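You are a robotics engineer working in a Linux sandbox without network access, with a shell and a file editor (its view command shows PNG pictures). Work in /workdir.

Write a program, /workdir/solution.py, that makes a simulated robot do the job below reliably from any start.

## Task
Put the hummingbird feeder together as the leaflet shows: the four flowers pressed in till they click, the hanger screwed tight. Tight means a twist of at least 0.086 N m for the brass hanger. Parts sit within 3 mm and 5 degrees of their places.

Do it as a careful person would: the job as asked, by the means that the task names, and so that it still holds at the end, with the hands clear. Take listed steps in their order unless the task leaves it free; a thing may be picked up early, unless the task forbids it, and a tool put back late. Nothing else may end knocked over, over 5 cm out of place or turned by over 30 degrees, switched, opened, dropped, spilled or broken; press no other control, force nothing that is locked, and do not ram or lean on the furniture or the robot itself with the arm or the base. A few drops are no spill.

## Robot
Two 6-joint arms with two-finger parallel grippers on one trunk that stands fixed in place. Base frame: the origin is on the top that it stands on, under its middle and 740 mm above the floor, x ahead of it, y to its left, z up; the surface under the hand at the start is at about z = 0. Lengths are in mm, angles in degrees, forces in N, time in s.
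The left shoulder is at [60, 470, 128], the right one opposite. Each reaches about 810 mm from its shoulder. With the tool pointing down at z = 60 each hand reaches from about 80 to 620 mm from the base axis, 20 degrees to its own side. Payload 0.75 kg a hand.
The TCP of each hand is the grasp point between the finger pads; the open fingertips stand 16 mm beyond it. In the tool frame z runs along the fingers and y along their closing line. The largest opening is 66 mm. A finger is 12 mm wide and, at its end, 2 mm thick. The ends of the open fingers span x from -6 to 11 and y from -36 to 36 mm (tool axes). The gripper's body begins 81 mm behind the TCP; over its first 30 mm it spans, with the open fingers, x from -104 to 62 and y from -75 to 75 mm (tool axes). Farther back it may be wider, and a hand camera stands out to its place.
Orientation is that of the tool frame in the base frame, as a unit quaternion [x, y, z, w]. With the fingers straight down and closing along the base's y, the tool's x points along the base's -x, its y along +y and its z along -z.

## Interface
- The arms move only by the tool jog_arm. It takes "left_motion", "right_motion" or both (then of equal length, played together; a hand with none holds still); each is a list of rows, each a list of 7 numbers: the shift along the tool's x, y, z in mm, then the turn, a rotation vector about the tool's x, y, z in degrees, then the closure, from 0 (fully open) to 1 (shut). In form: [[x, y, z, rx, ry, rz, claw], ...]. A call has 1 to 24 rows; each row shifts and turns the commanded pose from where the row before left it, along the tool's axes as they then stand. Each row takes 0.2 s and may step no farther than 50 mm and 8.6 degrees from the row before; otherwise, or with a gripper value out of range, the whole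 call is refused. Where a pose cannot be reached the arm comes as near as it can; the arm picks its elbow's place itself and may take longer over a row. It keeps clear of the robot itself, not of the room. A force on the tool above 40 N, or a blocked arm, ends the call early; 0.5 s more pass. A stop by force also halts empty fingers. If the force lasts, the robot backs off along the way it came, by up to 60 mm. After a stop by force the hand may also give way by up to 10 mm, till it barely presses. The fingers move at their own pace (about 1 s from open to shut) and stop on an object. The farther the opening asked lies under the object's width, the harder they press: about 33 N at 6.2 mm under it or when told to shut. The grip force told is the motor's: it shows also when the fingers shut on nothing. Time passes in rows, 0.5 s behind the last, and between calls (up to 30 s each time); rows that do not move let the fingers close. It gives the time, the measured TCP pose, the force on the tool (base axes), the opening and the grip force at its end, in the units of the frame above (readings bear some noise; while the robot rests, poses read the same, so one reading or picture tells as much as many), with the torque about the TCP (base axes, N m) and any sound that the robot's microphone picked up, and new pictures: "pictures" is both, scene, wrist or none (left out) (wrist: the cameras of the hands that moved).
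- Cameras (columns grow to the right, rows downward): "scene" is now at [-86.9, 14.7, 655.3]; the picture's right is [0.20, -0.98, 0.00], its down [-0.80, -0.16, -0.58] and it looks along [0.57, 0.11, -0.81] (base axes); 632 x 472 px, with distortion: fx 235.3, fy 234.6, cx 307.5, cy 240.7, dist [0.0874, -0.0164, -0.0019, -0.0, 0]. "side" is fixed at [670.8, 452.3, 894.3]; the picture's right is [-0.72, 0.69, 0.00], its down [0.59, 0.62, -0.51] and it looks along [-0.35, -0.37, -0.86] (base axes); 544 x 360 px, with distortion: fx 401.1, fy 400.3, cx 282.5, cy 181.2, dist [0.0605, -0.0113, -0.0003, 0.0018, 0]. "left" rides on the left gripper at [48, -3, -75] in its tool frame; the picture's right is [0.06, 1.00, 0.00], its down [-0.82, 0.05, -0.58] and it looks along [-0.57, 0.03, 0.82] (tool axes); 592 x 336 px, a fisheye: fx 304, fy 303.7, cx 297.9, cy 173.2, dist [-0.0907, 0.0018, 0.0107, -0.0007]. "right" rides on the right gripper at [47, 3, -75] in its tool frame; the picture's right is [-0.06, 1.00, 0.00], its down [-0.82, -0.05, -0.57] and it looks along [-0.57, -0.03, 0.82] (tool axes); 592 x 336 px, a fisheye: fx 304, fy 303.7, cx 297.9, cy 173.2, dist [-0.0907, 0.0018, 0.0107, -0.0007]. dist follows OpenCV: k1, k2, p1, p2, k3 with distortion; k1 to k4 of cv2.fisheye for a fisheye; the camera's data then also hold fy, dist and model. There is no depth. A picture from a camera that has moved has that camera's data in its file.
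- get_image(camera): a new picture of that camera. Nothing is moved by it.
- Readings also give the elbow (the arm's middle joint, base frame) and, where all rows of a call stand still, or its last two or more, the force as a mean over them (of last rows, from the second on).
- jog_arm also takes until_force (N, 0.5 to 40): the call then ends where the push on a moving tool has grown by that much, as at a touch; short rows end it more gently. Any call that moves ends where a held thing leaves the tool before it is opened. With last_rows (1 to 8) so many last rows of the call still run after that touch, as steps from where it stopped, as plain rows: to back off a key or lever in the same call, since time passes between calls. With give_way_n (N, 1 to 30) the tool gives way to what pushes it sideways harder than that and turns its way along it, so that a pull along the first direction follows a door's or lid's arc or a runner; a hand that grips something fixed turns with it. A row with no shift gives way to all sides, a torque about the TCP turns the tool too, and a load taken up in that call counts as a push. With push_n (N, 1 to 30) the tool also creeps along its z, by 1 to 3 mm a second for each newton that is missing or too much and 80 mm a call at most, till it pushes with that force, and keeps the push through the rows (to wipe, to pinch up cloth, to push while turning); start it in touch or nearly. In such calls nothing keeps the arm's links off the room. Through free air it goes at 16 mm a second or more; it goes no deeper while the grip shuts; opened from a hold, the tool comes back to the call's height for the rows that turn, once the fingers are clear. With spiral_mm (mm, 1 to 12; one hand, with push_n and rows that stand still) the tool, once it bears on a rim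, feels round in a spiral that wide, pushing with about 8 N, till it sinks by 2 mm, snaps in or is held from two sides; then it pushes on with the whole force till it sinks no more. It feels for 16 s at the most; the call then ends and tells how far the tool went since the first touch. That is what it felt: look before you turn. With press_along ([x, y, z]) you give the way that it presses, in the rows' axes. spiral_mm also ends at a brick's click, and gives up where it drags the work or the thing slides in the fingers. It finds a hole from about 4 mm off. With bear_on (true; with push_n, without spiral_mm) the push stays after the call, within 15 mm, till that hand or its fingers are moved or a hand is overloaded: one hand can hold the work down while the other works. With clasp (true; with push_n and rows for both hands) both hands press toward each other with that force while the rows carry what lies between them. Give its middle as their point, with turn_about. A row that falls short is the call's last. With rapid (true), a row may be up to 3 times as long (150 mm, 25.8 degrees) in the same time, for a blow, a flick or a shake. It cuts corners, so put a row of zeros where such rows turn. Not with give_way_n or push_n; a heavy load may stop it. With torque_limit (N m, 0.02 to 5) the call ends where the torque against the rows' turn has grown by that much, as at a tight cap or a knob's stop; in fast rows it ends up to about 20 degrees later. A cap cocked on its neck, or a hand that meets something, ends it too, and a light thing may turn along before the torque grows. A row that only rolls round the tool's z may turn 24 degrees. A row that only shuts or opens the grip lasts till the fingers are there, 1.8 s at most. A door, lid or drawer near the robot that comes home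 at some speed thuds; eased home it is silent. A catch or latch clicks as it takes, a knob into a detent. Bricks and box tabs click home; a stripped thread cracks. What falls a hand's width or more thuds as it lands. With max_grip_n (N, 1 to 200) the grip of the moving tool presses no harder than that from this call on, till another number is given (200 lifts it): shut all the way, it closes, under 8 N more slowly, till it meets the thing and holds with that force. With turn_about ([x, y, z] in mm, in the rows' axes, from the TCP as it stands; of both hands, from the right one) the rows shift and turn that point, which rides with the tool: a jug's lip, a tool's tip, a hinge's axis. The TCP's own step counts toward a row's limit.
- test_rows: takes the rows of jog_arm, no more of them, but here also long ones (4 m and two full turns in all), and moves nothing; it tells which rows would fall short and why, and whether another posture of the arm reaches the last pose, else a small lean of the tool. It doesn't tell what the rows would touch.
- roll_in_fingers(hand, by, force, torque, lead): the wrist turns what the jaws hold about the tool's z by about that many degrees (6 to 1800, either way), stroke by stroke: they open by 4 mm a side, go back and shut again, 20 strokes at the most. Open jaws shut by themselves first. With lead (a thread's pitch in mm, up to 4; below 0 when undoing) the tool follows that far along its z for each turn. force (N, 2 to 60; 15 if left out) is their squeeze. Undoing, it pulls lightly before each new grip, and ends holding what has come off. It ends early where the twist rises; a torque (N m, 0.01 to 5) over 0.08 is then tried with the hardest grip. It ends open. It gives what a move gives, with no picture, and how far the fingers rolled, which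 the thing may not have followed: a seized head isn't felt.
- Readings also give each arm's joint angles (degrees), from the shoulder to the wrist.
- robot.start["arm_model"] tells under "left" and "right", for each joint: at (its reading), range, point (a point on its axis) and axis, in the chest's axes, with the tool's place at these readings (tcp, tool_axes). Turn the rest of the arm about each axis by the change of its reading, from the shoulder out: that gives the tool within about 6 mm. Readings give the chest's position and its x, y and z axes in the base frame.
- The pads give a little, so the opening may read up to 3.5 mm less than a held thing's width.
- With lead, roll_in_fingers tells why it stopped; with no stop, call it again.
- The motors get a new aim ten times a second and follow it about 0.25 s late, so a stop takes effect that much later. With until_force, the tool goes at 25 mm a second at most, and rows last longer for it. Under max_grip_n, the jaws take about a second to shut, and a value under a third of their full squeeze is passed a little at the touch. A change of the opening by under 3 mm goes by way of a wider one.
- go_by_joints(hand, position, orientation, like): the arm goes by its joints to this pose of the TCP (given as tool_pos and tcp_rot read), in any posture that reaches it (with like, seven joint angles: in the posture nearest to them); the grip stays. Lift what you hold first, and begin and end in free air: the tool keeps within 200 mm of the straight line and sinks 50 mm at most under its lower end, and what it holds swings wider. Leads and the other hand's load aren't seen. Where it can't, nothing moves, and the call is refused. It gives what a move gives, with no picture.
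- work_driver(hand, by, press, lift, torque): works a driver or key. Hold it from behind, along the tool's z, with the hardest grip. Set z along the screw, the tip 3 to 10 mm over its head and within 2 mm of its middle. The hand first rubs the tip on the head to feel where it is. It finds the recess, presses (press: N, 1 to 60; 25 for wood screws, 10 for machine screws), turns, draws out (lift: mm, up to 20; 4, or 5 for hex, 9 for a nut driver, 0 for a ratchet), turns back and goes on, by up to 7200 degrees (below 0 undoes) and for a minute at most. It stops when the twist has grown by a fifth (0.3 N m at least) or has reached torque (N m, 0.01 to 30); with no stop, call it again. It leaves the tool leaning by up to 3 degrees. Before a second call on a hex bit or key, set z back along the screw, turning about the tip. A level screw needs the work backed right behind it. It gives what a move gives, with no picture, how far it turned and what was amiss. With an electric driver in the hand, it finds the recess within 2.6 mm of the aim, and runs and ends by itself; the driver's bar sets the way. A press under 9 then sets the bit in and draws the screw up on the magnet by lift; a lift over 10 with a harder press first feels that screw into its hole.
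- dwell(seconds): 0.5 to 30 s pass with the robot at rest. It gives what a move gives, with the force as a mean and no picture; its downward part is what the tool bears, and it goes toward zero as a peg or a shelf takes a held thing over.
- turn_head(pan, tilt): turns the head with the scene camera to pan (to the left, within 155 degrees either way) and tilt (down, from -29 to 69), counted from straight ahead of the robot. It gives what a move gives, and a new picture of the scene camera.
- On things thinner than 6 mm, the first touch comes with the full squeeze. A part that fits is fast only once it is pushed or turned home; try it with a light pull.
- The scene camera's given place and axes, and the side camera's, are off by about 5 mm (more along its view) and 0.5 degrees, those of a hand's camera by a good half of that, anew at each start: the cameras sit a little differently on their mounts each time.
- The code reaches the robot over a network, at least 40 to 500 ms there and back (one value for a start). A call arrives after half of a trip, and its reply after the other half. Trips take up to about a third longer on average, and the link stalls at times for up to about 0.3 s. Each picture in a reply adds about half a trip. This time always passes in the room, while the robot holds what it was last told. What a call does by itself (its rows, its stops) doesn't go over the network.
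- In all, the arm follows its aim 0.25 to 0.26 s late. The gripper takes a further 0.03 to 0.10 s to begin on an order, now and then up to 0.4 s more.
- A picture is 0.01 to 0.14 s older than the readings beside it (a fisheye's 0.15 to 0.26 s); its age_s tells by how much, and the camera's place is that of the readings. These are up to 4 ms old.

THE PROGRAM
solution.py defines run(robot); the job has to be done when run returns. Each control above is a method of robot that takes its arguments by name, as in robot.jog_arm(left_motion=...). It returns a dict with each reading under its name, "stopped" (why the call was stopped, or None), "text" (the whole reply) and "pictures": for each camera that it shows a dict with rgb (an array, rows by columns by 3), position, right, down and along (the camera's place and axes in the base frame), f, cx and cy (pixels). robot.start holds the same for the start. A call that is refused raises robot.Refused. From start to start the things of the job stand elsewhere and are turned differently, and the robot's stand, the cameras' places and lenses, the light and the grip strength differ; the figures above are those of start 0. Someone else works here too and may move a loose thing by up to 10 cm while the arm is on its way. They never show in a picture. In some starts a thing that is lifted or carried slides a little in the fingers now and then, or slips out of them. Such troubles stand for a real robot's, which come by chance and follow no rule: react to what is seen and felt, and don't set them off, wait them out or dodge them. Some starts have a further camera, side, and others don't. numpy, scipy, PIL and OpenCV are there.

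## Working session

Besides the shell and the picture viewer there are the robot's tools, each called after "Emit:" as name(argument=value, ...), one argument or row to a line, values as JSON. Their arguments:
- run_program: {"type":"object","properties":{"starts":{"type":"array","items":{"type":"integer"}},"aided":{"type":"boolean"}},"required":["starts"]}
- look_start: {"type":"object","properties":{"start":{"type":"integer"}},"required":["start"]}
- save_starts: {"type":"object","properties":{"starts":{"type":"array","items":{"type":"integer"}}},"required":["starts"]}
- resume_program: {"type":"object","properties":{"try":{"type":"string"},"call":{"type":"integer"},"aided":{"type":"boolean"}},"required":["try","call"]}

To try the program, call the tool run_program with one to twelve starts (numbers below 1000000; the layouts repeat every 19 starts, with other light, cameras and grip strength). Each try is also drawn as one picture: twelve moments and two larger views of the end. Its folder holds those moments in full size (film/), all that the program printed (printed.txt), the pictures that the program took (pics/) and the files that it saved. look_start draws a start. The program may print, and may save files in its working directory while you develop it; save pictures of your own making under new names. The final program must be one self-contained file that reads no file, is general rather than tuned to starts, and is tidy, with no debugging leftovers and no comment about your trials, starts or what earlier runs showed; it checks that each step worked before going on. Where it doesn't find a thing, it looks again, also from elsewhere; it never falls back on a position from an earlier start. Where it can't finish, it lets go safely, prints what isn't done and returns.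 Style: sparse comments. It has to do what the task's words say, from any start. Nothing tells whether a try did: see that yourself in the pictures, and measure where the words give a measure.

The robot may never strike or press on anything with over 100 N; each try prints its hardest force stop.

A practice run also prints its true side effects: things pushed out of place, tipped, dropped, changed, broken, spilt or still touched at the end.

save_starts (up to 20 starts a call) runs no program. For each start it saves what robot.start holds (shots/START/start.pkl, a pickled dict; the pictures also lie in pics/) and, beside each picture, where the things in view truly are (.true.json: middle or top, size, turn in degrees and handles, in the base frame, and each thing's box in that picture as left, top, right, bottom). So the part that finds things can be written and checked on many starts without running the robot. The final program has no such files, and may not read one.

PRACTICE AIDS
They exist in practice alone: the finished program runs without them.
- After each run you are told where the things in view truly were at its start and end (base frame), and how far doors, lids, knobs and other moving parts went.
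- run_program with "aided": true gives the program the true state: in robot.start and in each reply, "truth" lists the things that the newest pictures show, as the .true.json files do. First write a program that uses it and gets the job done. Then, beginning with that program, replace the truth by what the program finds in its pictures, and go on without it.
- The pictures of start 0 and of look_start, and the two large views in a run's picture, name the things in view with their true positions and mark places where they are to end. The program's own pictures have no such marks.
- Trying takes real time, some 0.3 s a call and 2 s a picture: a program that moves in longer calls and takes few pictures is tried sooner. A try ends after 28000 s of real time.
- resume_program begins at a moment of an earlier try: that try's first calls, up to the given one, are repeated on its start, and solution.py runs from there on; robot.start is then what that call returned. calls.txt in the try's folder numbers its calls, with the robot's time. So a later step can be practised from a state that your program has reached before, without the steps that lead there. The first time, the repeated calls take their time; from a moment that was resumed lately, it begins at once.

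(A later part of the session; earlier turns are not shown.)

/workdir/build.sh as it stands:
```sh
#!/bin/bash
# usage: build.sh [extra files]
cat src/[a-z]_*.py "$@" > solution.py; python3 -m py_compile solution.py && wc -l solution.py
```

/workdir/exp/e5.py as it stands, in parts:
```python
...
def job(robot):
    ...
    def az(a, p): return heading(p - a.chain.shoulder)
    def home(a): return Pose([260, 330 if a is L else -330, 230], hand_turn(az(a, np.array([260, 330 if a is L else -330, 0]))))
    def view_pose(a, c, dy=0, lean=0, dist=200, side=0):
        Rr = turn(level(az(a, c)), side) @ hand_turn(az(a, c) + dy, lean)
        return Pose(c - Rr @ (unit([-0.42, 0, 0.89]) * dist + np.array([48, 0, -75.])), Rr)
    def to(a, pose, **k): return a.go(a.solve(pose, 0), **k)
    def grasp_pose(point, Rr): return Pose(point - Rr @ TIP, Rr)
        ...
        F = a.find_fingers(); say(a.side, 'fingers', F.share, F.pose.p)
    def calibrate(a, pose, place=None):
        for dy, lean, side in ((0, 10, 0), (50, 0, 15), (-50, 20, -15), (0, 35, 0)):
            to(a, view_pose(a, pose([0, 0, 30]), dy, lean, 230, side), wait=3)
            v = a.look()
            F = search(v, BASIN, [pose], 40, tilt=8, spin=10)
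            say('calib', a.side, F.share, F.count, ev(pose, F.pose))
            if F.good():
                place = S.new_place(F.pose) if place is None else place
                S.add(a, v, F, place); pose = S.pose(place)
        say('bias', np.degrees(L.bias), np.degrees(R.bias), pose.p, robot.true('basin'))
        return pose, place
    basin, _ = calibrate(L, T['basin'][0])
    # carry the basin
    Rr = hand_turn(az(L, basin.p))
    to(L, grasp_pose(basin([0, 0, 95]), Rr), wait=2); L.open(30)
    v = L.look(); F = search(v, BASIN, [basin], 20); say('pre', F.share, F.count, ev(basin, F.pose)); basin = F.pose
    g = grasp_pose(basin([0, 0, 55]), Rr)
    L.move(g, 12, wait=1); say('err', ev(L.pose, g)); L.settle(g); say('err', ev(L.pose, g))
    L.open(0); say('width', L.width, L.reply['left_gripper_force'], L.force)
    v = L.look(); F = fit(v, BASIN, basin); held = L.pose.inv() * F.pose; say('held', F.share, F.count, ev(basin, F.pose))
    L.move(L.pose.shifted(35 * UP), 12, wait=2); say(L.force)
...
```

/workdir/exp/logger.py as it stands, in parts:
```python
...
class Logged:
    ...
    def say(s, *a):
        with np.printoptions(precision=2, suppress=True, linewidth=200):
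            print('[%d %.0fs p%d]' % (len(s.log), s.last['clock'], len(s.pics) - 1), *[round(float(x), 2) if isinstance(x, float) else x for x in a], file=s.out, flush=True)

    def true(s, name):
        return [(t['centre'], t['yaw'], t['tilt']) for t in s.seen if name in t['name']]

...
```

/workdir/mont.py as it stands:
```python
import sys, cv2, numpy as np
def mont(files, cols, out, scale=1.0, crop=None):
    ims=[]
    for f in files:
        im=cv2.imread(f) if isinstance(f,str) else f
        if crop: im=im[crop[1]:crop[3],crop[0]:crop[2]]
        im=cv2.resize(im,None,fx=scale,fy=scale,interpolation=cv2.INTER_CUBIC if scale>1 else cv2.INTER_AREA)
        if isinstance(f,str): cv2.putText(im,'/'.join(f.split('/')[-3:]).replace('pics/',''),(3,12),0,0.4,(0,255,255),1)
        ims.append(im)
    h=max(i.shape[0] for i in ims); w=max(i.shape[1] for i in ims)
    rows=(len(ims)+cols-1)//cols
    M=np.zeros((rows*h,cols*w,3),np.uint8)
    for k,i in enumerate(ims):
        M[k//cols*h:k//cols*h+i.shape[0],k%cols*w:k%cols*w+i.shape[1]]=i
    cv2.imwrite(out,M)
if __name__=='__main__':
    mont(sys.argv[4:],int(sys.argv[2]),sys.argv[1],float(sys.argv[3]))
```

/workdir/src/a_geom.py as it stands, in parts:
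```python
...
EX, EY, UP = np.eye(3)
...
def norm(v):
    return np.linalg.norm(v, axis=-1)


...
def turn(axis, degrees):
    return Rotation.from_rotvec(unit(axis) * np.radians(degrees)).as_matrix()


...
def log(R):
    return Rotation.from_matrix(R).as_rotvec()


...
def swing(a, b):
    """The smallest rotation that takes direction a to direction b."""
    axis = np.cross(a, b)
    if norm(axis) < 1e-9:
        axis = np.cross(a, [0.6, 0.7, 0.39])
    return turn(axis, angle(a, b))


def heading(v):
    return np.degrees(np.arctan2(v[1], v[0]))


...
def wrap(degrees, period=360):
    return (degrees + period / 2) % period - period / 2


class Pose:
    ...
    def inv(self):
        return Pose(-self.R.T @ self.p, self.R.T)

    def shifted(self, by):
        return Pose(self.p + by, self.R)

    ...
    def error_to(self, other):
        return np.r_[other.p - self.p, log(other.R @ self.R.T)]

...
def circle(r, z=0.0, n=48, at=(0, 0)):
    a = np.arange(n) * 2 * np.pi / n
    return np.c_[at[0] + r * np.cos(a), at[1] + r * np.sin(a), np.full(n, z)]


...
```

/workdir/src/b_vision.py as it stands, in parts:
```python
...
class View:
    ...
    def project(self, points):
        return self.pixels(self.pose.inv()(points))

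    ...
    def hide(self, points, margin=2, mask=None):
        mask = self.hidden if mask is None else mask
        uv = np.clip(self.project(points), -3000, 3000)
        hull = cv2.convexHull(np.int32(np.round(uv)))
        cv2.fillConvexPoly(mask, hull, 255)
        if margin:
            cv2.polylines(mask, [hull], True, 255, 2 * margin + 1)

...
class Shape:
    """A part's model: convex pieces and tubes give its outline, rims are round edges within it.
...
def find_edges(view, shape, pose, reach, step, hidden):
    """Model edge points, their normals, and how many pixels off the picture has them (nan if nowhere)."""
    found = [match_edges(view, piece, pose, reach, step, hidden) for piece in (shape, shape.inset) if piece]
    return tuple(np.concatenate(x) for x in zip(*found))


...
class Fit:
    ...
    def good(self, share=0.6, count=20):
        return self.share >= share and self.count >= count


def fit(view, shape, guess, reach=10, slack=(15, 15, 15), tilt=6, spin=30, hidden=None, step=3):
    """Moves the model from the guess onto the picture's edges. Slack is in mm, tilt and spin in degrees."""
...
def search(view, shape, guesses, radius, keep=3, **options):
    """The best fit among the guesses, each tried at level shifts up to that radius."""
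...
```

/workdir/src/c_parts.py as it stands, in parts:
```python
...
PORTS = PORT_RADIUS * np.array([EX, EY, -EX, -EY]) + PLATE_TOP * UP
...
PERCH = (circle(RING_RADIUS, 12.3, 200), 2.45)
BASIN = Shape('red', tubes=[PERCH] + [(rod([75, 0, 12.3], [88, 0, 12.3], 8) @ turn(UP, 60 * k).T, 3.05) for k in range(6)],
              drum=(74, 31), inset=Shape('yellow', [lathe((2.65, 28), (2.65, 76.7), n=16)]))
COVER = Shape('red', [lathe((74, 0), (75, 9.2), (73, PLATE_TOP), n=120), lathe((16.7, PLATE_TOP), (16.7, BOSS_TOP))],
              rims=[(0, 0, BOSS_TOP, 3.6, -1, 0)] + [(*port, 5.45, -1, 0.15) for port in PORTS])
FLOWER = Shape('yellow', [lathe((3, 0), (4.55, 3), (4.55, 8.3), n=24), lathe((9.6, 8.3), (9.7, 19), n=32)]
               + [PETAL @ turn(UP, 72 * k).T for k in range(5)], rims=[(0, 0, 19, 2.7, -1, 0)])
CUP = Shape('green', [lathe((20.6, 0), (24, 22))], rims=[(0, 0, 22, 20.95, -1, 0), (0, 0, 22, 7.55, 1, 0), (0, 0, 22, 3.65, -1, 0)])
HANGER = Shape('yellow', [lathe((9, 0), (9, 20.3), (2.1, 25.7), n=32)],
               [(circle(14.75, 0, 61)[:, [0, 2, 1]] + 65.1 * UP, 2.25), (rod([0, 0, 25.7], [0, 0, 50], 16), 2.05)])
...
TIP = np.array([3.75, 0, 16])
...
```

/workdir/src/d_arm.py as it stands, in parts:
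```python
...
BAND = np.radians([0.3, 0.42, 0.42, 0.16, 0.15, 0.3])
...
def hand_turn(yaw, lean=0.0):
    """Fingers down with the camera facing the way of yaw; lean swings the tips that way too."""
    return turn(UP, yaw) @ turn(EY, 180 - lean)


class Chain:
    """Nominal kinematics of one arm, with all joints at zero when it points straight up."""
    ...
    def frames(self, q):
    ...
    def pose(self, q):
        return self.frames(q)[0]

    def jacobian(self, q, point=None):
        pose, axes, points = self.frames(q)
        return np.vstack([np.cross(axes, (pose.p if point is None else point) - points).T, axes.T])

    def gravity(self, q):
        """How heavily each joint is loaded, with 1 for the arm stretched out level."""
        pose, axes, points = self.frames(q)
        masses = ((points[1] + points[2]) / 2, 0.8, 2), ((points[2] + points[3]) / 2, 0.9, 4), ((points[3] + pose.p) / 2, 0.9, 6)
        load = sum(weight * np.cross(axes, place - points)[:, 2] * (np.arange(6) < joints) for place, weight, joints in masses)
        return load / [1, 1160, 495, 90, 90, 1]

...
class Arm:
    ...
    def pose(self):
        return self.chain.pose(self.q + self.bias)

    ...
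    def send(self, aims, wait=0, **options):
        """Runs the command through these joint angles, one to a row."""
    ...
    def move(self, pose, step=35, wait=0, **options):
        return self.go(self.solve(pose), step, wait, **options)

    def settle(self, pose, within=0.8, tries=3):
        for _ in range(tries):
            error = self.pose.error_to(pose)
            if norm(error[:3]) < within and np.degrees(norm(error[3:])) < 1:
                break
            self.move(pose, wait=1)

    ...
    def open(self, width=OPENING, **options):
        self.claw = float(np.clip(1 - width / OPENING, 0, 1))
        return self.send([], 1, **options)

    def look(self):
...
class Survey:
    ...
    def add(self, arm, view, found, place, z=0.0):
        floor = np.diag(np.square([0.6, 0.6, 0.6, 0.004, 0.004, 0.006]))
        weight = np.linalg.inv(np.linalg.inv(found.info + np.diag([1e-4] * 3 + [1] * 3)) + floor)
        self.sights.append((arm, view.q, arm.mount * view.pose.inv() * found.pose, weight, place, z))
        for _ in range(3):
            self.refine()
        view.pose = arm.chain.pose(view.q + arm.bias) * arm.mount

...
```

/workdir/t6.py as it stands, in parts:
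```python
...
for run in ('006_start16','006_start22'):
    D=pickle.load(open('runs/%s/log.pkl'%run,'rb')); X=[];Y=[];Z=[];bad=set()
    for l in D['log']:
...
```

```bash
cd /workdir; ls runs/007_start1; cut -c1-260 runs/007_start1/notes.txt; echo; cut -c1-220 runs/007_start2/notes.txt | grep -v calib | head -42
```

```text
calls.txt
film
film.png
log.pkl
notes.txt
pics
printed.txt
solution.py
[1 2s p0] left fingers 1.0 [ 0.2   1.17 -1.02]
[2 4s p1] right fingers 1.0 [ 1.7 -3.8 -4.3]
[3 7s p2] calib left 0.92 309 [ 3.04 12.02 -4.43  2.86 -0.3   0.4 ]
[4 10s p3] calib left 0.93 303 [ 0.61 -0.35 -0.06 -0.43 -0.59 -0.09]
[5 16s p4] calib left 0.92 277 [-0.69  0.96 -0.02  0.55  0.23 -0.16]
[6 20s p5] calib left 0.94 290 [-0.21 -0.19  0.25 -0.09  0.21  0.1 ]
[6 20s p5] bias [-0.   -0.18  0.   -2.35 -1.79  1.72] [0. 0. 0. 0. 0. 0.] [350.04  74.66   0.  ] [([351.0, 80.0, 39.0], -38.0, 0)]
[8 24s p6] pre 0.86 198 [-0.65 -0.6  -0.11  0.17  0.05 -0.05]
[9 26s p6] err [-3.93 -0.   -0.74  0.04  0.23 -0.26]
[12 29s p6] err [-0.1  -0.41 -0.02 -0.11 -0.08 -0.01]
[13 30s p6] width 4.8 33.1 [-2.   2.2  0.6]
[13 30s p7] held 0.89 147 [-0.66 -0.23  0.45 -0.11  0.11  0.03]
[14 32s p7] [-0.1  0.1 -4.9]
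[14 32s p8] lifted 0.9 147 [-0.05  0.02 -0.07 -0.06 -0.02 -0.02] [([349.0, 80.0, 70.0], -38.0, 1)]
[14 32s p8] spot [120. -10.   0.] 21.48
[17 38s p8] down [118.07 -11.38   9.6 ] [ 5.1 -0.6  3.8]
[18 39s p8] down [118.63 -12.32   8.23] [ 7.4 -0.1  4.5]
[19 40s p8] down [118.67 -12.84   5.35] [ 5.7 -0.5  4.4]
[20 42s p8] down [118.59 -12.86   1.95] [ 4.2 -1.2  4.8]
[23 47s p9] calib left 0.77 212 [-10.26  -1.7   -0.66   0.1    0.17  -7.66]
[24 49s p9]   >> left hand out of reach, approached as far as the arm can: row 9 (row 9: the arm would meet the robot's body; short by 3.0 mm and 2.0 degrees)
[24 49s p10] calib left 0.85 186 [ 1.48  0.45 -0.51  0.2  -0.01  0.18]
[25 55s p11] calib left 0.9 282 [-0.49  1.15  0.03  0.27  0.03 -0.  ]
[26 59s p12] calib left 0.77 239 [-0.45 -0.08  0.15  0.03  0.34  0.03]
[26 59s p12] bias [-0.   -0.23  0.05 -2.36 -1.86  1.82] [0. 0. 0. 0. 0. 0.] [110.07 -11.35   0.  ] [([113.0, -10.0, 39.0], -75.0, 0)]
[28 65s p13] calib right 0.77 226 [  6.74 -14.29  -6.67  -2.76   0.01   1.82]
[29 69s p14] calib right 0.84 272 [ 0.61  0.09  1.71  0.45 -0.05 -0.01]
[30 73s p14]   >> right hand out of reach, approached as far as the arm can: row 14 (row 14: the arm would meet the robot's body; short by 4.0 mm and 2.0 degrees)
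[30 73s p15] calib right 0.72 140 [-0.06 -0.2  -1.46 -0.17 -0.15 -0.  ]
[31 76s p16] calib right 0.7 212 [ 0.59 -0.4   0.2  -0.    0.01  0.01]
[31 76s p16] bias [ 0.58 -0.24  0.07 -2.36 -1.86  1.83] [ 0.8  -0.27 -0.06 -0.28 -2.25  2.15] [114.99 -10.74   0.  ] [([113.0, -10.0, 39.0], -75.0, 0)]
[34 81s p17] cover 0.96 234 [ 6.18 -1.96  0.58  0.1  -0.47  0.07]
[35 83s p18] cover 1.0 235 [-0.25 -0.4   0.7   0.16  0.09 -0.06]
[37 86s p18] err [-0.54  0.08  0.48 -0.01  0.05 -0.09]
[37 86s p18] err [-0.54  0.08  0.48 -0.01  0.05 -0.09]
[38 88s p18] width 33.2 32.9 [-1.5  1.7  4.2]
[38 88s p19] held 0.96 243 [-0.91 -0.26 -0.24 -0.03  0.16  0.95]
[39 90s p19] [ 1.6 -0.4 -3. ]
[39 90s p20] lifted 0.92 233 [-0.1  -0.04 -0.    0.07 -0.2   3.31] [([305.0, 441.0, 112.0], -122.0, 0)]
[40 96s p21] obs 0.89 154 0.8 197 rel [ 2.25 -6.78 92.98] tilt [-0.09  0.03] kin [ 4.32 -5.59 92.63] F [-1.1  8.1 -3.3] [([115.0, -14.0, 106.0], 162.0, 0)] [([113.0, -10.0, 39.0], -75.0, 0)]
[41 97s p22] obs 0.86 163 0.81 185 rel [ 1.28  1.52 77.74] tilt [-0.14 -0.77] kin [ 3.19  1.63 77.98] F [  2.4 -10.6   0.7] [([114.0, -8.0, 92.0], 163.0, 1)] [([113.0, -10.0, 39.0], -75.0, 0)]
[42 99s p23] obs 0.9 168 0.78 181 rel [ 0.98 -1.06 75.97] tilt [-0.29  0.22] kin [ 3.11 -0.7  76.22] F [ 0.8 -9.5 -1.2] [([114.0, -10.0, 90.0], 163.0, 0)] [([113.0, -10.0, 39.0], -75.0, 0)]
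[43 100s p24] obs 0.86 158 0.79 185 rel [-1.    1.77 75.81] tilt [ 0.27 -0.23] kin [ 1.19  2.21 75.83] F [ 1.6 -7.7 -1.1] [([112.0, -7.0, 90.0], 163.0, 1)] [([113.0, -10.0, 39.0], -75.0, 0)]
[44 102s p25] obs 0.87 161 0.82 185 rel [-1.05  0.39 72.61] tilt [0.17 0.24] kin [ 1.17  0.69 72.67] F [-0.8 -2.1  1.1] [([112.0, -8.0, 86.0], 163.0, 1)] [([113.0, -10.0, 39.0], -75.0, 0)]
[45 104s p26] obs 0.85 156 0.82 181 rel [ 0.48  0.64 72.24] tilt [-0.21  0.2 ] kin [ 2.77  1.17 72.2 ] F [0.3 1.  0.6] [([114.0, -8.0, 86.0], 162.0, 0)] [([113.0, -10.0, 39.0], -75.0, 0)]
[46 106s p27] obs 0.88 163 0.8 181 rel [ 0.42 -0.6  67.36] tilt [-0.47  0.62] kin [ 2.89  0.02 67.6 ] F [ 0.6 -2.1  0.8] [([114.0, -9.0, 81.0], 162.0, 1)] [([113.0, -10.0, 39.0], -75.0, 0)]
[47 107s p28] obs 0.89 161 0.8 177 rel [-0.4  -0.22 65.42] tilt [-0.15  0.13] kin [ 1.77  1.61 65.62] F [ 0.6 -3.5  1.5] [([113.0, -7.0, 79.0], 162.0, 0)] [([113.0, -8.0, 39.0], -75.0, 0)]
[48 109s p29] obs 0.9 164 0.79 174 rel [-0.38 -1.65 60.49] tilt [-0.27  0.41] kin [ 1.92  0.02 60.83] F [ 0.  -1.7  1.1] [([113.0, -9.0, 74.0], 162.0, 1)] [([113.0, -8.0, 39.0], -75.0, 0)]
[49 110s p30] obs 0.89 160 0.82 186 rel [ 0.1  -0.11 59.47] tilt [-0.33 -0.42] kin [ 2.14  3.44 59.66] F [ 0.8 -1.   1.4] [([113.0, -6.0, 73.0], 162.0, 0)] [([113.0, -6.0, 39.0], -75.0, 0)]
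[50 112s p31] obs 0.91 164 0.84 187 rel [ 0.15 -1.64 53.37] tilt [-0.38 -0.12] kin [ 2.39  2.24 53.48] F [ 0.7 -2.1  1.8] [([113.0, -7.0, 67.0], 162.0, 0)] [([113.0, -7.0, 39.0], -75.0, 0)]
[51 114s p32] obs 0.89 158 0.8 186 rel [ 0.1   0.08 50.95] tilt [-0.46 -0.5 ] kin [ 2.34  4.13 51.36] F [ 0.8 -2.8  1.3] [([113.0, -5.0, 65.0], 162.0, 1)] [([113.0, -6.0, 39.0], -75.0, 0)]
[52 116s p33] obs 0.91 162 0.82 183 rel [ 0.24 -0.07 46.37] tilt [-0.48 -1.05] kin [ 2.29  3.67 46.85] F [ 0.3 -0.5  2.3] [([113.0, -6.0, 61.0], 162.0, 1)] [([113.0, -6.0, 39.0], -75.0, 0)]
[53 117s p34] obs 0.92 164 0.82 181 rel [ 0.2   0.16 43.72] tilt [ 1.1  -1.07] kin [ 2.5   3.83 43.97] F [ 0.5 -0.7  8.1] [([113.0, -5.0, 58.0], 162.0, 2)] [([113.0, -6.0, 39.0], -75.0, 0)]
[54 119s p35] obs 0.91 162 0.84 184 rel [-0.17 -0.03 42.45] tilt [ 1.84 -1.24] kin [ 2.75  3.47 42.49] F [ 1.8  0.7 14.7] [([113.0, -5.0, 57.0], 162.0, 2)] [([113.0, -6.0, 39.0], -75.0, 0)]
[55 121s p36] obs 0.87 156 0.83 182 rel [-1.27  0.12 39.62] tilt [ 4.01 -1.62] kin [ 3.38  3.15 40.52] F [ 1.2  4.1 19.3] [([114.0, -6.0, 54.0], 162.0, 5)] [([114.0, -6.0, 39.0], -75.0, 0)]
[56 123s p37] obs 0.88 156 0.82 182 rel [-1.76 -0.13 37.42] tilt [ 5.42 -1.81] kin [ 3.49  2.72 38.34] F [ 1.9  7.5 23.2] [([114.0, -6.0, 51.0], 162.0, 6)] [([114.0, -6.0, 39.0], -75.0, 0)]
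[58 126s p38] obs 0.04 7 0.8 197 rel [ 0.04 -1.28 83.82] tilt [-4.93  0.01] kin [ 3.05  1.77 84.63] F [ 0.5 -0.6 -3.6] [([114.0, -7.0, 51.0], 162.0, 7)] [([114.0, -7.0, 40.0], -75.0, 1)]

[1 2s p0] left fingers 0.99 [-0.72  1.06  0.35]
[2 4s p1] right fingers 0.99 [-1.25 -1.63 -2.34]
[6 21s p5] bias [ 0.    0.33 -0.33  2.48 -0.85  1.15] [0. 0. 0. 0. 0. 0.] [411.07  89.94   0.  ] [([402.0, 85.0, 39.0], -21.0, 0)]
[8 26s p6] pre 0.88 206 [ 0.27 -0.24 -0.91  0.02 -0.02 -0.08]
[9 28s p6] err [-0.85 -1.93 -0.71 -0.02  0.06  0.05]
[12 32s p6] err [-0.76 -0.7   0.56 -0.32  0.2   0.05]
[13 33s p6] width 5.1 32.8 [ 6.3 -6.2  1.2]
[13 33s p7] held 0.91 146 [-0.5   0.3   0.25 -0.05 -0.    0.09]
[14 36s p7] [ 0.6 -0.1 -5.2]
[14 36s p8] lifted 0.91 145 [ 0.19 -0.07 -0.05 -0.15 -0.07 -0.07] [([401.0, 86.0, 69.0], -20.0, 0)]
[14 36s p8] spot [120.  20.   0.] 15.09
[17 42s p8] down [142.48  18.03  18.61] [12.9 -1.6 13.9]
[18 44s p8] down [142.76  18.13  17.43] [12.9  0.  15.5]
[19 45s p8] down [143.14  17.74  15.93] [11.6  1.6 16.3]
[20 46s p8] down [144.52  17.67  12.3 ] [13.5  2.4 15.8]
[24 54s p9]   >> left hand out of reach, approached as far as the arm can: row 9 (row 9: the arm would meet the robot's body; short by 5.0 mm and 4.0 degrees)
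[26 65s p11]   >> left hand out of reach, approached as far as the arm can: row 21 (row 21: joint 6 at its end (1 is at the shoulder); short by 2.0 mm and 5.0 degrees)
[26 65s p12] bias [ 0.   -0.02  0.47  2.94 -1.43  1.3 ] [0. 0. 0. 0. 0. 0.] [126.27  44.75   0.  ] [([127.0, 47.0, 54.0], -42.0, 15)]
[27 67s p12]   >> left hand out of reach, approached as far as the arm can: row 1 (row 1: joint 6 at its end (1 is at the shoulder); short by 11.0 mm and 6.0 degrees)
[30 81s p14]   >> right hand out of reach, approached as far as the arm can: row 22 (row 22: the arm would meet the robot's body; short by 7.0 mm and 3.0 degrees)
[31 85s p16] bias [ 6.64 -0.24  0.84  2.98 -1.69  1.4 ] [ -1.05   2.45   1.59 -10.91  -9.1   -8.66] [174.69  57.51   0.  ] [([127.0, 48.0, 54.0], -42.0, 15)]
[33 88s p16]   >> left hand out of reach, approached as far as the arm can: row 1 (row 1: joint 6 at its end (1 is at the shoulder); short by 19.0 mm and 6.0 degrees)
[34 89s p17] cover 0.0 0 [0. 0. 0. 0. 0. 0.]
[35 91s p17]   >> left hand out of reach, approached as far as the arm can: row 1 (row 1: joint 6 at its end (1 is at the shoulder); short by 19.0 mm and 6.0 degrees)
[35 91s p18] cover 0.0 0 [0. 0. 0. 0. 0. 0.]
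[36 92s p18]   >> left hand out of reach, approached as far as the arm can: row 1 (row 1: joint 6 at its end (1 is at the shoulder); short by 17.0 mm and 6.0 degrees)
[38 102s p18] err [-2.25  3.84 -0.47  0.82  0.25  0.31]
[41 106s p18] err [ 0.9   0.55 -0.92  0.19 -0.48 -0.27]
[42 108s p18] width 0.1 24.1 [-0.6  0.2 -2.2]
[42 108s p19] held 0.06 13 [-2.54 -1.05  2.36 -3.29  9.82  3.36]
[43 110s p19] [-0.5 -0.5 -3.7]
[43 110s p20] lifted 0.0 0 [0. 0. 0. 0. 0. 0.] [([413.0, 486.0, 14.0], 17.0, 0)]
[44 116s p21] obs 0.0 0 0.97 256 rel [ -0.1  -12.48  83.8 ] tilt [-0.34 -3.93] kin [ 0.46  0.7  97.97] F [-0.3  6.3 -1.3] [([413.0, 486.0, 14.0], 17.0, 0)] [([127.0, 48.0, 54.0], -42.0, 15)]
[45 118s p22] obs 0.0 0 0.95 270 rel [ 1.83  4.63 83.22] tilt [ 0.14 -0.26] kin [ 1.63 14.74 95.95] F [ 1.4 -6.6  0.3] [([413.0, 486.0, 14.0], 17.0, 0)] [([127.0, 48.0, 54.0], -42.0, 15)]
[46 120s p23] obs 0.0 0 0.96 261 rel [-3.35 -2.77 76.21] tilt [0.16 0.03] kin [ 0.21  9.82 89.52] F [ 0.  -1.6  2.3] [([413.0, 486.0, 14.0], 17.0, 0)] [([127.0, 48.0, 54.0], -42.0, 15)]
[47 122s p24] obs 0.0 0 0.97 262 rel [-3.94 -1.98 75.56] tilt [-1. -1.] kin [ 3.08 13.86 88.87] F [ 1.  -0.3  1.5] [([413.0, 486.0, 14.0], 17.0, 0)] [([127.0, 48.0, 54.0], -42.0, 15)]
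[48 124s p25] obs 0.0 0 0.98 262 rel [ 2.99  3.52 71.36] tilt [-1.13 -0.58] kin [ 3.22 12.67 84.43] F [ 2.  -0.4  2. ] [([413.0, 486.0, 14.0], 17.0, 0)] [([127.0, 48.0, 54.0], -42.0, 15)]
[49 126s p26] obs 0.0 0 0.98 262 rel [-0.96  0.77 70.31] tilt [-0.02  0.24] kin [-0.56  9.64 83.59] F [ 1.7 -1.9  1.1] [([413.0, 486.0, 14.0], 17.0, 0)] [([127.0, 48.0, 54.0], -42.0, 15)]
[50 129s p27] obs 0.0 0 0.97 256 rel [-2.6   0.51 64.63] tilt [0.01 0.4 ] kin [-1.84  8.9  77.83] F [1.  0.3 3.3] [([413.0, 486.0, 14.0], 17.0, 0)] [([127.0, 48.0, 54.0], -42.0, 15)]
[51 131s p28] obs 0.0 0 0.98 257 rel [-1.09 -0.03 63.97] tilt [-0.42  0.57] kin [-0.22  8.36 77.33] F [0.7 1.3 2.6] [([413.0, 486.0, 14.0], 17.0, 0)] [([127.0, 48.0, 54.0], -42.0, 15)]
[52 133s p29] obs 0.0 0 0.98 255 rel [ 1.25 -0.78 58.08] tilt [-0.93  0.45] kin [ 2.24  7.29 71.54] F [ 0.7 -1.3  2.3] [([413.0, 486.0, 14.0], 17.0, 0)] [([127.0, 48.0, 54.0], -42.0, 15)]
[53 135s p30] obs 0.0 0 0.98 253 rel [-5.04  5.62 55.38] tilt [-0.2  -0.07] kin [-0.87  9.7  68.28] F [-0.5 -0.2  0.8] [([413.0, 486.0, 14.0], 17.0, 0)] [([127.0, 48.0, 54.0], -42.0, 15)]
```

```bash
cd /workdir; cat > lg.py <<'E'
import pickle, cv2, numpy as np, sys
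from mont import mont
def load(run):
    D=pickle.load(open('runs/%s/log.pkl'%run,'rb'))
    return D
def img(p): return cv2.imdecode(p['pic']['jpg'],1)
def pic(p): return dict(p['pic'],rgb=img(p)[...,::-1])
if __name__=='__main__':
    # lg.py cols scale run:i,j run:k ...   (suffix r = rotate 180)
    ims=[]
    for a in sys.argv[3:]:
        run,ids=a.split(':'); D=load(run)
        for i in ids.split(','):
            im=img(D['pics'][int(i.rstrip('r'))])
            if im.shape[0]==336: im=im[:,46:-46]
            im=np.uint8(255*(im/255.)**.8)
            if i.endswith('r'): im=im[::-1,::-1]
            im=np.ascontiguousarray(im); cv2.putText(im,run+':'+i,(3,12),0,.4,(0,255,255),1); ims.append(im)
    mont(ims,int(sys.argv[1]),'v/a.png',float(sys.argv[2]))
E
python3 lg.py 3 1 007_start1:21r,34r,38r,39r 007_start2:15r,44r 2>&1 | tail -1 ; python3 lg.py 3 1 007_start1:21r,34r,38r,39r 007_start2:15r 007_start5:25r; tail -5 runs/007_start1/notes.txt | cut -c1-200; tail -4 runs/007_start1/calls.txt
```

```text
IndexError: list index out of range
[53 117s p34] obs 0.92 164 0.82 181 rel [ 0.2   0.16 43.72] tilt [ 1.1  -1.07] kin [ 2.5   3.83 43.97] F [ 0.5 -0.7  8.1] [([113.0, -5.0, 58.0], 162.0, 2)] [([113.0, -6.0, 39.0], -75.0, 0)]
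[54 119s p35] obs 0.91 162 0.84 184 rel [-0.17 -0.03 42.45] tilt [ 1.84 -1.24] kin [ 2.75  3.47 42.49] F [ 1.8  0.7 14.7] [([113.0, -5.0, 57.0], 162.0, 2)] [([113.0, -6.0, 39.0], -75.0, 0)]
[55 121s p36] obs 0.87 156 0.83 182 rel [-1.27  0.12 39.62] tilt [ 4.01 -1.62] kin [ 3.38  3.15 40.52] F [ 1.2  4.1 19.3] [([114.0, -6.0, 54.0], 162.0, 5)] [([114.0, -6.0, 39.0], -75.0, 0)]
[56 123s p37] obs 0.88 156 0.82 182 rel [-1.76 -0.13 37.42] tilt [ 5.42 -1.81] kin [ 3.49  2.72 38.34] F [ 1.9  7.5 23.2] [([114.0, -6.0, 51.0], 162.0, 6)] [([114.0, -6.0, 39.0], -75.0, 0)]
[58 126s p38] obs 0.04 7 0.8 197 rel [ 0.04 -1.28 83.82] tilt [-4.93  0.01] kin [ 3.05  1.77 84.63] F [ 0.5 -0.6 -3.6] [([114.0, -7.0, 51.0], 162.0, 7)] [([114.0, -7.0, 40.0], -75.0, 1)]
102 135.3 s jog_arm
103 135.5 s get_image
104 139.8 s jog_arm
105 139.9 s get_image
```

View /workdir/v/a.png

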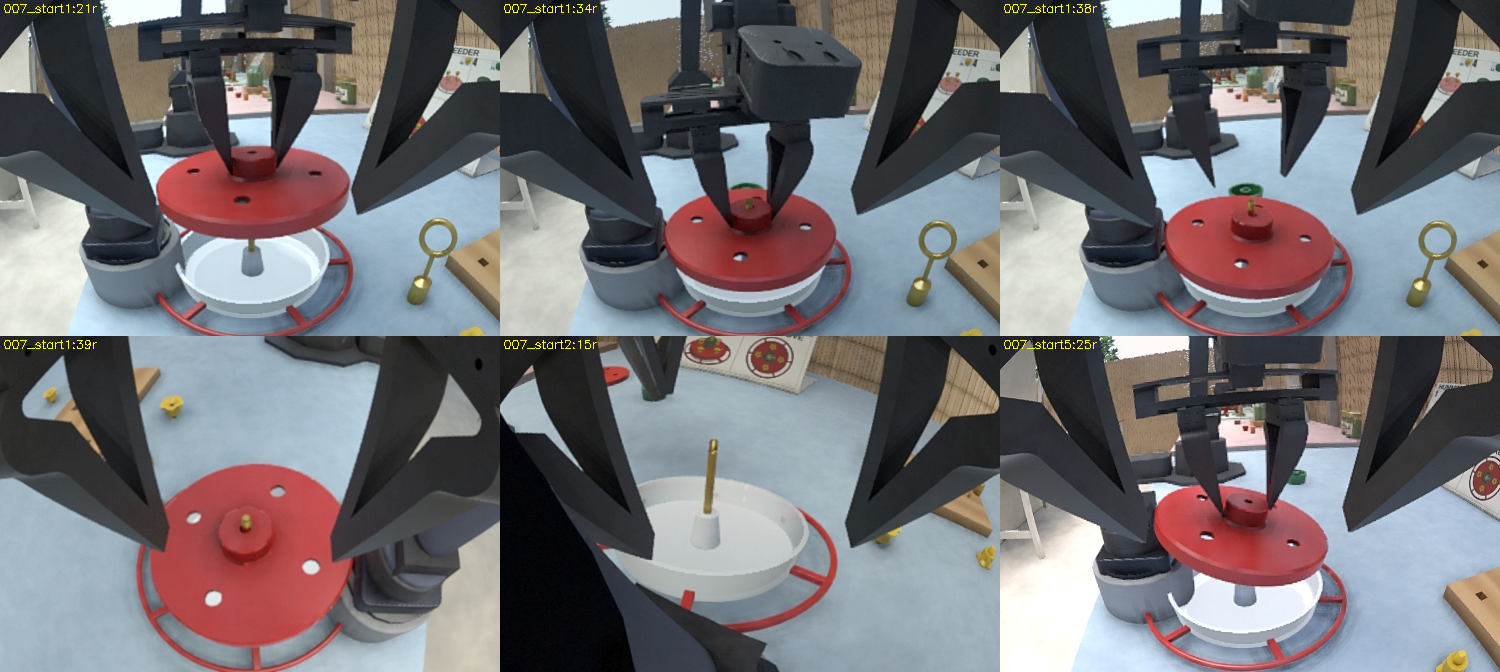

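```bash
cd /workdir
cat > t7.py <<'E'
exec(open('src/a_geom.py').read())
import pickle,json,glob
for n in range(19):
    T={}
    for f in sorted(glob.glob('shots/%d/pics/*.true.json'%n)):
        for t in (lambda j:j if isinstance(j,list) else j.get('things',j.get('truth')))(json.load(open(f))):
            T[t['name'].split()[-1],tuple(t['centre'])]=t
    G={}
    for (k,c),t in T.items(): G.setdefault(k,[]).append(Pose([*c[:2],0],turn(UP,t['yaw'])))
    out=[]
    for gap,skip in ((35,()),(25,()),(25,('cover',)),(25,('cover','flower'))):
        others=[(p.p,r) for k,r in (('flower',gap),('cup',gap+10),('hanger',gap+5),('cover',82)) if k not in skip for p in G[k]]
        def room(p):
            b=np.maximum(abs(G['board'][0].inv()(p)[:2])-[105,65],0)
            return min([norm(p-o)-r for o,r in others]+[norm(b)-8,norm(p)-115])-95
        S=[np.array([x,y,0.]) for x in range(150,450,5) for y in range(-200,250,5)]
        reach=lambda p:max(np.hypot(p[0]-60,p[1]-470),np.hypot(p[0]-60,p[1]+470))
        p=min(S,key=lambda p:reach(p)+1000*(room(p)<0)); out.append('%3d,%4d:%3d'%(p[0],p[1],reach(p)))
    print(n,'  '.join(out),'now',round(reach(G['basin'][0].p)))
E
python3 t7.py
```

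```text
0 400,   0:580  390,   0:574  390,   0:574  210,   0:493 now 612
1 225,  35:531  210,  25:517  210,  25:517  210,  25:517 now 622
2 210,  40:531  210,  30:522  210,  30:522  210,   0:493 now 652
3 380,  35:597  370,   5:567  370,   5:567  210,   0:493 now 677
4 210,   0:493  210,   0:493  210,   0:493  210,   0:493 now 602
5 210,   0:493  210,   0:493  210,   0:493  210,   0:493 now 638
6 210,   0:493  210,   0:493  210,   0:493  210,   0:493 now 660
7 210,   5:498  210,   0:493  210,   0:493  210,   0:493 now 543
8 240,   5:507  230,   0:499  230,   0:499  210,   0:493 now 743
9 360,   0:557  350,   0:552  350,   0:552  350,   0:552 now 578
10 250,  90:591  235,  75:572  235,  75:572  210,   0:493 now 682
11 275, 120:627  255, 110:611  255, 110:611  210,   0:493 now 719
12 210,  25:517  210,  25:517  210,  25:517  210,  25:517 now 570
13 210,   0:493  210,   0:493  210,   0:493  210,   0:493 now 659
14 200,  70:557  200,  65:553  200,  65:553  200,  65:553 now 694
15 210,  35:526  210,  20:512  210,  20:512  210,   0:493 now 737
16 210,   0:493  210,   0:493  210,   0:493  210,   0:493 now 540
17 430,   0:598  420,   0:592  420,   0:592  210,   0:493 now 700
18 210,   0:493  210,   0:493  210,   0:493  210,   0:493 now 576
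```

```bash
cd /workdir; cat > dev.py <<'E'
import glob,pickle,json
for f in sorted(glob.glob('src/[a-z]_*.py')): exec(open(f).read())
np.set_printoptions(precision=2,suppress=True,linewidth=200)
from lg import load,img,pic
from mont import mont
_st=pickle.load(open('shots/0/start.pkl','rb'))
CH={h:Chain(_st['arm_model'][h],np.array(_st['chest position'])) for h in ('left','right')}
def tool(r,h): return Pose(r[h+'_tool_pos'],Rotation.from_quat(r[h+'_tcp_rot']).as_matrix())
def joints(r,h): return CH[h].joints(tool(r,h),np.radians(r[h+'_joint angles'][6]))
def ev(a,b): return a.error_to(b)*[1,1,1,57.3,57.3,57.3]
def draw(v,shape,pose,size=300,hidden=None,box=None):
    X,D,off=find_edges(v,shape,pose,2,3,v.hidden if hidden is None else hidden)
    uv=v.project(pose(shape.points)); lo=np.maximum(uv.min(0)-12,0); hi=np.minimum(uv.max(0)+12,v.rgb.shape[1::-1]); c=(lo+hi)/2; w=max(20,(hi-lo).max())
    if box: c,w=np.array(box[:2]),box[2]
    s=size/w; M=np.array([[s,0,size/2-s*c[0]],[0,s,size/2-s*c[1]]])
    im=cv2.warpAffine(v.rgb[...,::-1].astype(np.uint8),M,(size,size),flags=cv2.INTER_CUBIC)
    for p,o in zip(v.project(pose(X)),off):
        cv2.circle(im,tuple(np.int32((M@np.r_[p,1])*16)),14,(0,255,0) if abs(o)<1 else (255,0,255),-1,cv2.LINE_AA,4)
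    return im
E
cat > t6.py <<'E'
exec(open('dev.py').read())
import matplotlib; matplotlib.use('Agg'); import matplotlib.pyplot as plt
E
python3 t6.py 2>&1 | tail -1
cat > t6.py <<'E'
exec(open('dev.py').read())
X=[];Y=[];Z=[]
for run in ('007_start1','007_start13','007_start2','007_start5'):
    D=load(run); bad=set(); x=[];y=[];z=[]
    for l in D['log'][2:]:
        for h in ('left','right'):
            if h+'_motion' in l['args']:
                r=l['r']
                if 'out of reach' in r['text'] or r['stopped'] or abs(r[h+'_wrist_force'][2])>7: bad.add(h)
                q=joints(r,h); P,ax,pt=CH[h].frames(q)
                tau=CH[h].jacobian(q,pt[3]).T@np.r_[np.array(r[h+'_wrist_force'])/1000,0,0,0]
                if h not in bad and r[h+'_grip_width']>25: x.append((CH[h].gravity(q),l['play'][h]/BAND)); y.append(np.degrees(l['aim'][h]-q)); z.append(tau)
    print(run,len(x)); X+=x;Y+=y;Z+=z
X,Y,Z=map(np.array,(X,Y,Z))
for j in range(6):
    A=np.c_[X[:,0,j],X[:,1,j],np.ones(len(X))]; c=np.linalg.lstsq(A,Y[:,j],rcond=None)[0]; print(j,'sag,band,const',c,'res',np.std(Y[:,j]-A@c).round(3),X[:,0,j].min().round(2),X[:,0,j].max().round(2))
D=load('007_start1'); L=D['log']
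for a,b in zip(L[39:54],L[40:55]):
    print(np.degrees(b['aim']['left']-a['aim']['left']),np.degrees(joints(b['r'],'left')-joints(a['r'],'left')),np.degrees(b['aim']['left']-joints(b['r'],'left')))
E
python3 t6.py
```

```text
ModuleNotFoundError: No module named 'matplotlib'
007_start1 15
007_start13 5
007_start2 12
007_start5 15
0 sag,band,const [ 0.    0.26 -0.05] res 0.268 0.0 0.0
1 sag,band,const [1.61 0.59 0.06] res 0.155 -0.77 -0.19
2 sag,band,const [0.81 0.49 0.09] res 0.329 -0.87 -0.72
3 sag,band,const [ 0.31  0.14 -0.04] res 0.231 -0.54 0.5
4 sag,band,const [ 0.27  0.08 -0.02] res 0.29 -0.56 0.2
5 sag,band,const [-0.    9.75  9.48] res 51.148 -0.0 0.0
[-0.12 -2.    4.52 -0.09 -2.77 -1.07] [-0.   -0.41  3.54 -0.05 -2.38 -0.59] [ 0.26 -2.44  0.99  0.04 -0.69  0.03]
[-0.07 -0.26  0.77 -0.23 -1.25  0.88] [-0.06 -0.19  0.64  0.05 -1.34 -0.11] [ 0.26 -2.52  1.11 -0.24 -0.6   1.02]
[ 0.    0.    0.   -0.21  0.59  0.  ] [-0.04 -0.22  0.45 -0.31  0.27  0.02] [ 0.3  -2.3   0.66 -0.14 -0.27  1.  ]
[ 0.    1.15  0.85 -0.   -1.46  0.01] [-0.02 -0.08  0.75 -0.02 -1.31  0.03] [ 0.32 -1.07  0.77 -0.12 -0.43  0.98]
[ 0.   -0.   -0.    0.57 -0.13  0.  ] [ 0.    0.01  0.07  0.42 -0.02  0.16] [ 0.32 -1.08  0.7   0.03 -0.53  0.81]
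[ 0.    0.33  0.83  0.   -1.15 -0.  ] [-0.07  0.18  0.59  0.16 -1.1  -0.15] [ 0.39 -0.93  0.93 -0.13 -0.58  0.96]
[ 0.    0.    0.   -0.41  0.46  0.  ] [-0.   -0.05  0.48 -0.23 -0.18  0.2 ] [ 0.39 -0.88  0.46 -0.3   0.06  0.76]
[ 0.    0.35  0.79 -0.   -1.44  0.  ] [-0.    0.43  0.22 -0.   -0.82  0.05] [ 0.4  -0.96  1.02 -0.3  -0.57  0.71]
[0.   0.   0.   0.47 0.7  0.  ] [-0.02  0.03  0.2   0.2   0.58  0.17] [ 0.42 -0.99  0.82 -0.04 -0.45  0.54]
[ 0.    0.37  0.76  0.   -1.43 -0.  ] [ 0.01  0.44  0.47  0.   -1.08 -0.03] [ 0.41 -1.06  1.11 -0.04 -0.8   0.56]
[0.   0.   0.   0.01 0.71 0.  ] [ 0.04  0.07  0.32 -0.06  0.02  0.21] [ 0.36 -1.12  0.79  0.03 -0.1   0.35]
[ 0.    0.4   0.71  0.   -1.41 -0.  ] [-0.05  0.41  0.21  0.09 -0.53 -0.1 ] [ 0.42 -1.13  1.3  -0.06 -0.98  0.45]
[ 0.    0.42  0.69  0.   -1.1  -0.  ] [ 0.07 -0.05  0.65 -0.08 -0.84  0.06] [ 0.35 -0.66  1.34  0.02 -1.24  0.39]
[ 0.    0.43  0.67  0.   -1.1  -0.  ] [ 0.03 -0.09  0.44 -0.01 -0.68  0.01] [ 0.32 -0.15  1.57  0.03 -1.66  0.38]
[ 0.    0.44  0.66  0.   -1.1  -0.  ] [ 0.11 -0.12  0.59 -0.09 -0.88  0.19] [ 0.21  0.41  1.64  0.12 -1.88  0.18]
```

```bash
cd /workdir; sed -i 's/^SAG = .*/SAG = np.radians([0.0, 1.55, 0.7, 0.3, 0.27, 0.0])/; s/^BAND = .*/BAND = np.radians([0.28, 0.5, 0.45, 0.15, 0.15, 0.3])/' src/d_arm.py
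python3 - <<'E'
s=open('/workdir/exp/e5.py').read()
a=s.index("    # carry the basin")
s=s[:a].replace("for dy, lean, side in ((0, 10, 0), (50, 0, 15), (-50, 20, -15), (0, 35, 0)):","for dy, lean, side in ((0, 10, 0), (40, 25, 10))[:n]:").replace("def calibrate(a, pose, place=None):","def calibrate(a, pose, place=None, n=2):").replace("            say('calib', a.side, F.share, F.count, ev(pose, F.pose))\n","")+'''
    def tr(n, near=None):
        t = robot.true(n)
        if near is not None and t: t = [min(t, key=lambda x: norm(np.array(x[0]) - near))]
        return ' '.join('%d,%d,%d/%d/%d' % (*c, y, k) for c, y, k in t)
    def pick(a, name, shape, pose, depth, width, yaw, lift, lean=0, spins=(0,)):
        top = shape.points[:, 2].max()
        Rr = hand_turn(yaw, lean)
        a.claw = 1 - width / 66
        for up, rad in ((55, 60), (15, 15)):
            to(a, grasp_pose(pose([0, 0, top + up]), Rr), wait=2)
            v = a.look(); F = search(v, shape, [pose * Pose(R=turn(UP, s)) for s in spins], rad, tilt=1, slack=(15, 15, 2)); say(name, F.share, F.count, ev(pose, F.pose))
            if F.good(.4): pose = F.pose
        g = grasp_pose(pose([0, 0, depth]), Rr)
        a.move(g, 10, wait=1); a.settle(g, 1.2)
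        a.open(0)
        v = a.look(); F = fit(v, shape, pose); held = a.pose.inv() * F.pose; say('held', a.width, F.share, F.count, ev(pose, F.pose))
        a.move(a.pose.shifted(lift * UP), 15, wait=2)
        v = a.look(); F = fit(v, shape, a.pose * held); say('lifted', a.width, F.share, F.count, ev(a.pose * held, F.pose), tr(name, F.pose.p))
        return a.pose.inv() * F.pose
    held = pick(L, 'basin', BASIN, basin, 55, 30, az(L, basin.p), 35)
    others = [p.p for n in ('flower', 'cup', 'hanger') for p in T[n]]
    def room(p):
        b = np.maximum(abs(T['board'][0].inv()(p)[:2]) - [105, 65], 0)
        return min([norm(p[:2] - o[:2]) - 35 for o in others] + [norm(b) - 5, norm(p[:2] - T['cover'][0].p[:2]) - 85, norm(p) - 125]) - 95
    spots = [np.array([x, y, 0.]) for x in range(120, 420, 10) for y in range(-150, 200, 10)]
    spot = min(spots, key=lambda p: max(max(norm((p - a.chain.shoulder)[:2]) for a in (L, R)), 500) + 1000 * (room(p) < 0) - .1 * min(room(p), 30))
    goal = Pose(spot, turn(UP, az(L, spot) - az(L, basin.p)) @ turn(UP, heading(basin.R[:, 0])))
    L.move(goal.shifted(35 * UP) * held.inv(), 25, wait=1)
    L.move(goal.shifted(-2 * UP) * held.inv(), 8, wait=1)
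    L.open(30); L.move(L.pose.shifted(70 * UP), 20)
    basin, place = calibrate(L, goal, n=1)
    to(L, home(L))
    basin, place = calibrate(R, basin, place)
    def watch(a): to(a, view_pose(a, basin([0, 0, 60]), 0, 35, 260), wait=1)
    watch(R)
    held = pick(L, 'cover', COVER, T['cover'][0], 14, 56, az(L, T['cover'][0].p), 95)
    now = L.pose * held
    yaw = heading(now.R[:, 0]) + az(L, basin.p) - az(L, now.p)
    L.move(Pose(basin([0, 0, 95]), turn(UP, yaw)) * held.inv(), 25, wait=2)
    anchor = BASIN
    def observe(eye, a, name, shape, target):
        v = eye.look(); C = search(v, shape, [a.pose * held], 6, tilt=3)
        v.hide(C.pose(shape.points)); B = search(v, anchor, [basin], 8, tilt=2)
        seen = basin * B.pose.inv() * C.pose
        say(eye.side[0], name, round(C.share, 2), C.count, round(B.share, 2), B.count, 'rel', seen.p - target, 'tilt', np.degrees(seen.axis)[:2].round(1), 'F', a.force, tr(name, seen.p), tr('basin'))
        return seen
    def insert(eye, a, name, shape, target, hover, floor, other=None):
        for k in range(3):
            seen = observe(eye, a, name, shape, target)
            goal = Pose(target + hover * UP, swing(seen.axis, UP) @ seen.R)
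            if k and norm((seen.p - goal.p)[:2]) < 1: break
            a.move(goal * seen.inv() * a.pose, 6, wait=2)
        if other: observe(other, a, name, shape, target)
        for k in range(12):
            z = a.pose.p[2]
            a.move(a.pose.shifted(-(4 if seen.p[2] > target[2] - 8 else 10) * UP), 2, wait=1)
            seen = observe(eye, a, name, shape, target)
            if seen.p[2] < floor or a.force[2] > 9: break
        if other: observe(other, a, name, shape, target)
        return seen
    seen = insert(R, L, 'cover', COVER, basin([0, 0, 68]), 4, 0)
    L.open(56); L.move(L.pose.shifted(70 * UP), 20, wait=1)
    robot.tag = 'seated'
    v = R.look(); C = fit(v, COVER, seen); v.hide(C.pose(COVER.points)); B = search(v, BASIN, [basin], 8)
    seat = B.pose.inv() * C.pose; say('seat', seat.p, np.degrees(seat.axis), tr('cover'))
    for dy, lean in ((0, 0), (40, 20)):
        to(L, view_pose(L, basin([0, 0, 30]), dy, lean, 230), wait=2); L.look()
    robot.tag = ''
    z = seat.p[2]; up = z * UP
    anchor = Shape('red', [h + up for h in COVER.hulls], [PERCH], [(x, y, c + z, *r) for x, y, c, *r in COVER.rims[1:]], drum=(74, 31))
    basin = Pose(B.pose.p * [1, 1, 0], turn(UP, heading(C.pose.R[:, 0])))
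    watch(L)
    flowers = [Pose([*t['centre'][:2], 0], turn(UP, t['yaw'])) for t in robot.start['truth'] if 'flower' in t['name'] and not t['tilt']]
    flowers.sort(key=lambda f: norm(f.p - R.chain.shoulder))
    for k, f in enumerate(flowers[:2]):
        to(R, Pose([*R.pose.p[:2], 170], hand_turn(az(R, R.pose.p)))); to(R, Pose([*f.p[:2], 170], hand_turn(az(R, f.p))))
        held = pick(R, 'flower', FLOWER, f, 13, 48, az(R, f.p), 120, spins=(0, 24, 48))
        port = sorted(basin(PORTS + up), key=lambda p: -norm(p - R.chain.shoulder))[k]
        Rr = hand_turn(heading(port - basin.p))
        to(R, Pose(grasp_pose(port + 80 * UP, Rr).p, Rr)); R.move(grasp_pose(port + 28 * UP, Rr), 15, wait=2)
        seen = insert(R, R, 'flower', FLOWER, port, 3, port[2] - 7.5, L)
        R.open(44); R.move(R.pose.shifted(25 * UP), 10, wait=1); held = R.pose.inv() * seen
        seen = observe(R, R, 'flower', FLOWER, port); observe(L, R, 'flower', FLOWER, port)
        R.open(0); g = grasp_pose(seen([0, 0, 28]), Rr); R.move(g, 8, wait=1); R.settle(g)
        for j in range(9):
            R.move(R.pose.shifted(-4 * UP), 2, wait=1); L.look()
            say('press', R.pose(TIP) - port, R.force, tr('flower', port))
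            if R.force[2] > 24: break
        R.move(R.pose.shifted(25 * UP), 10); R.open(); R.move(R.pose.shifted(10 * UP), 10, wait=1); held = R.pose.inv() * seen
        observe(R, R, 'flower', FLOWER, port); observe(L, R, 'flower', FLOWER, port)
    R.move(R.pose.shifted(60 * UP)); to(L, home(L)); watch(R)
    held = pick(L, 'cup', CUP, T['cup'][0], 8, 66, az(L, T['cup'][0].p), 95)
    now = L.pose * held
    L.move(Pose(basin([0, 0, 92]), turn(UP, heading(now.R[:, 0]) + az(L, basin.p) - az(L, now.p))) * held.inv(), 25, wait=2)
    insert(L, L, 'cup', CUP, basin([0, 0, 77]), 3, 0, R)
    L.open(); L.move(L.pose.shifted(70 * UP), 20, wait=1); L.look(); say('cup', tr('cup'))
    watch(L)
    h = T['hanger'][0]
    to(R, Pose([*R.pose.p[:2], 200], hand_turn(az(R, R.pose.p)))); to(R, Pose([*h.p[:2], 200], hand_turn(az(R, h.p))))
    held = pick(R, 'hanger', HANGER, h, 46, 36, az(R, h.p) + wrap(heading(h.R[:, 0]) - az(R, h.p), 180), 100)
    Rr = hand_turn(az(R, basin.p) + 100)
    to(R, Pose(basin([0, 0, 100 + 46 + 16]), Rr), wait=2)
    insert(R, R, 'hanger', HANGER, basin([0, 0, 77]), 3, 0, L)
    for k in range(8):
        for j in range(2):
            R.send([R.aim + np.radians([0, 0, 0, 0, 0, 7.5 * i]) for i in range(1, 13)], 1); L.look()
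            say('turn', np.degrees(R.q[5]), np.degrees(R.aim - R.q)[5], R.reply['right_torque'], R.force, R.width, R.pose.p[2], tr('hanger'), tr('basin'))
        z = R.pose.p[2]
        R.move(R.pose.shifted(3 * UP)); R.open(44); R.send([R.aim - np.radians([0, 0, 0, 0, 0, 7.5 * i]) for i in range(1, 25)], 1)
        held = R.pose.inv() * Pose(basin([0, 0, 70]), turn(UP, heading(R.pose.R[:, 0])))
        v = R.look(); v = L.look(); say('regrip', R.pose.p[2], tr('hanger'))
        R.open(0); R.move(R.pose.shifted(-3 * UP))
    R.open(44); R.move(R.pose.shifted(60 * UP), 20, wait=1); L.look(); R.look()
'''
open('/workdir/exp/e6.py','w').write(s)
E
./build.sh exp/logger.py exp/e6.py
```

```text
814 solution.py
```

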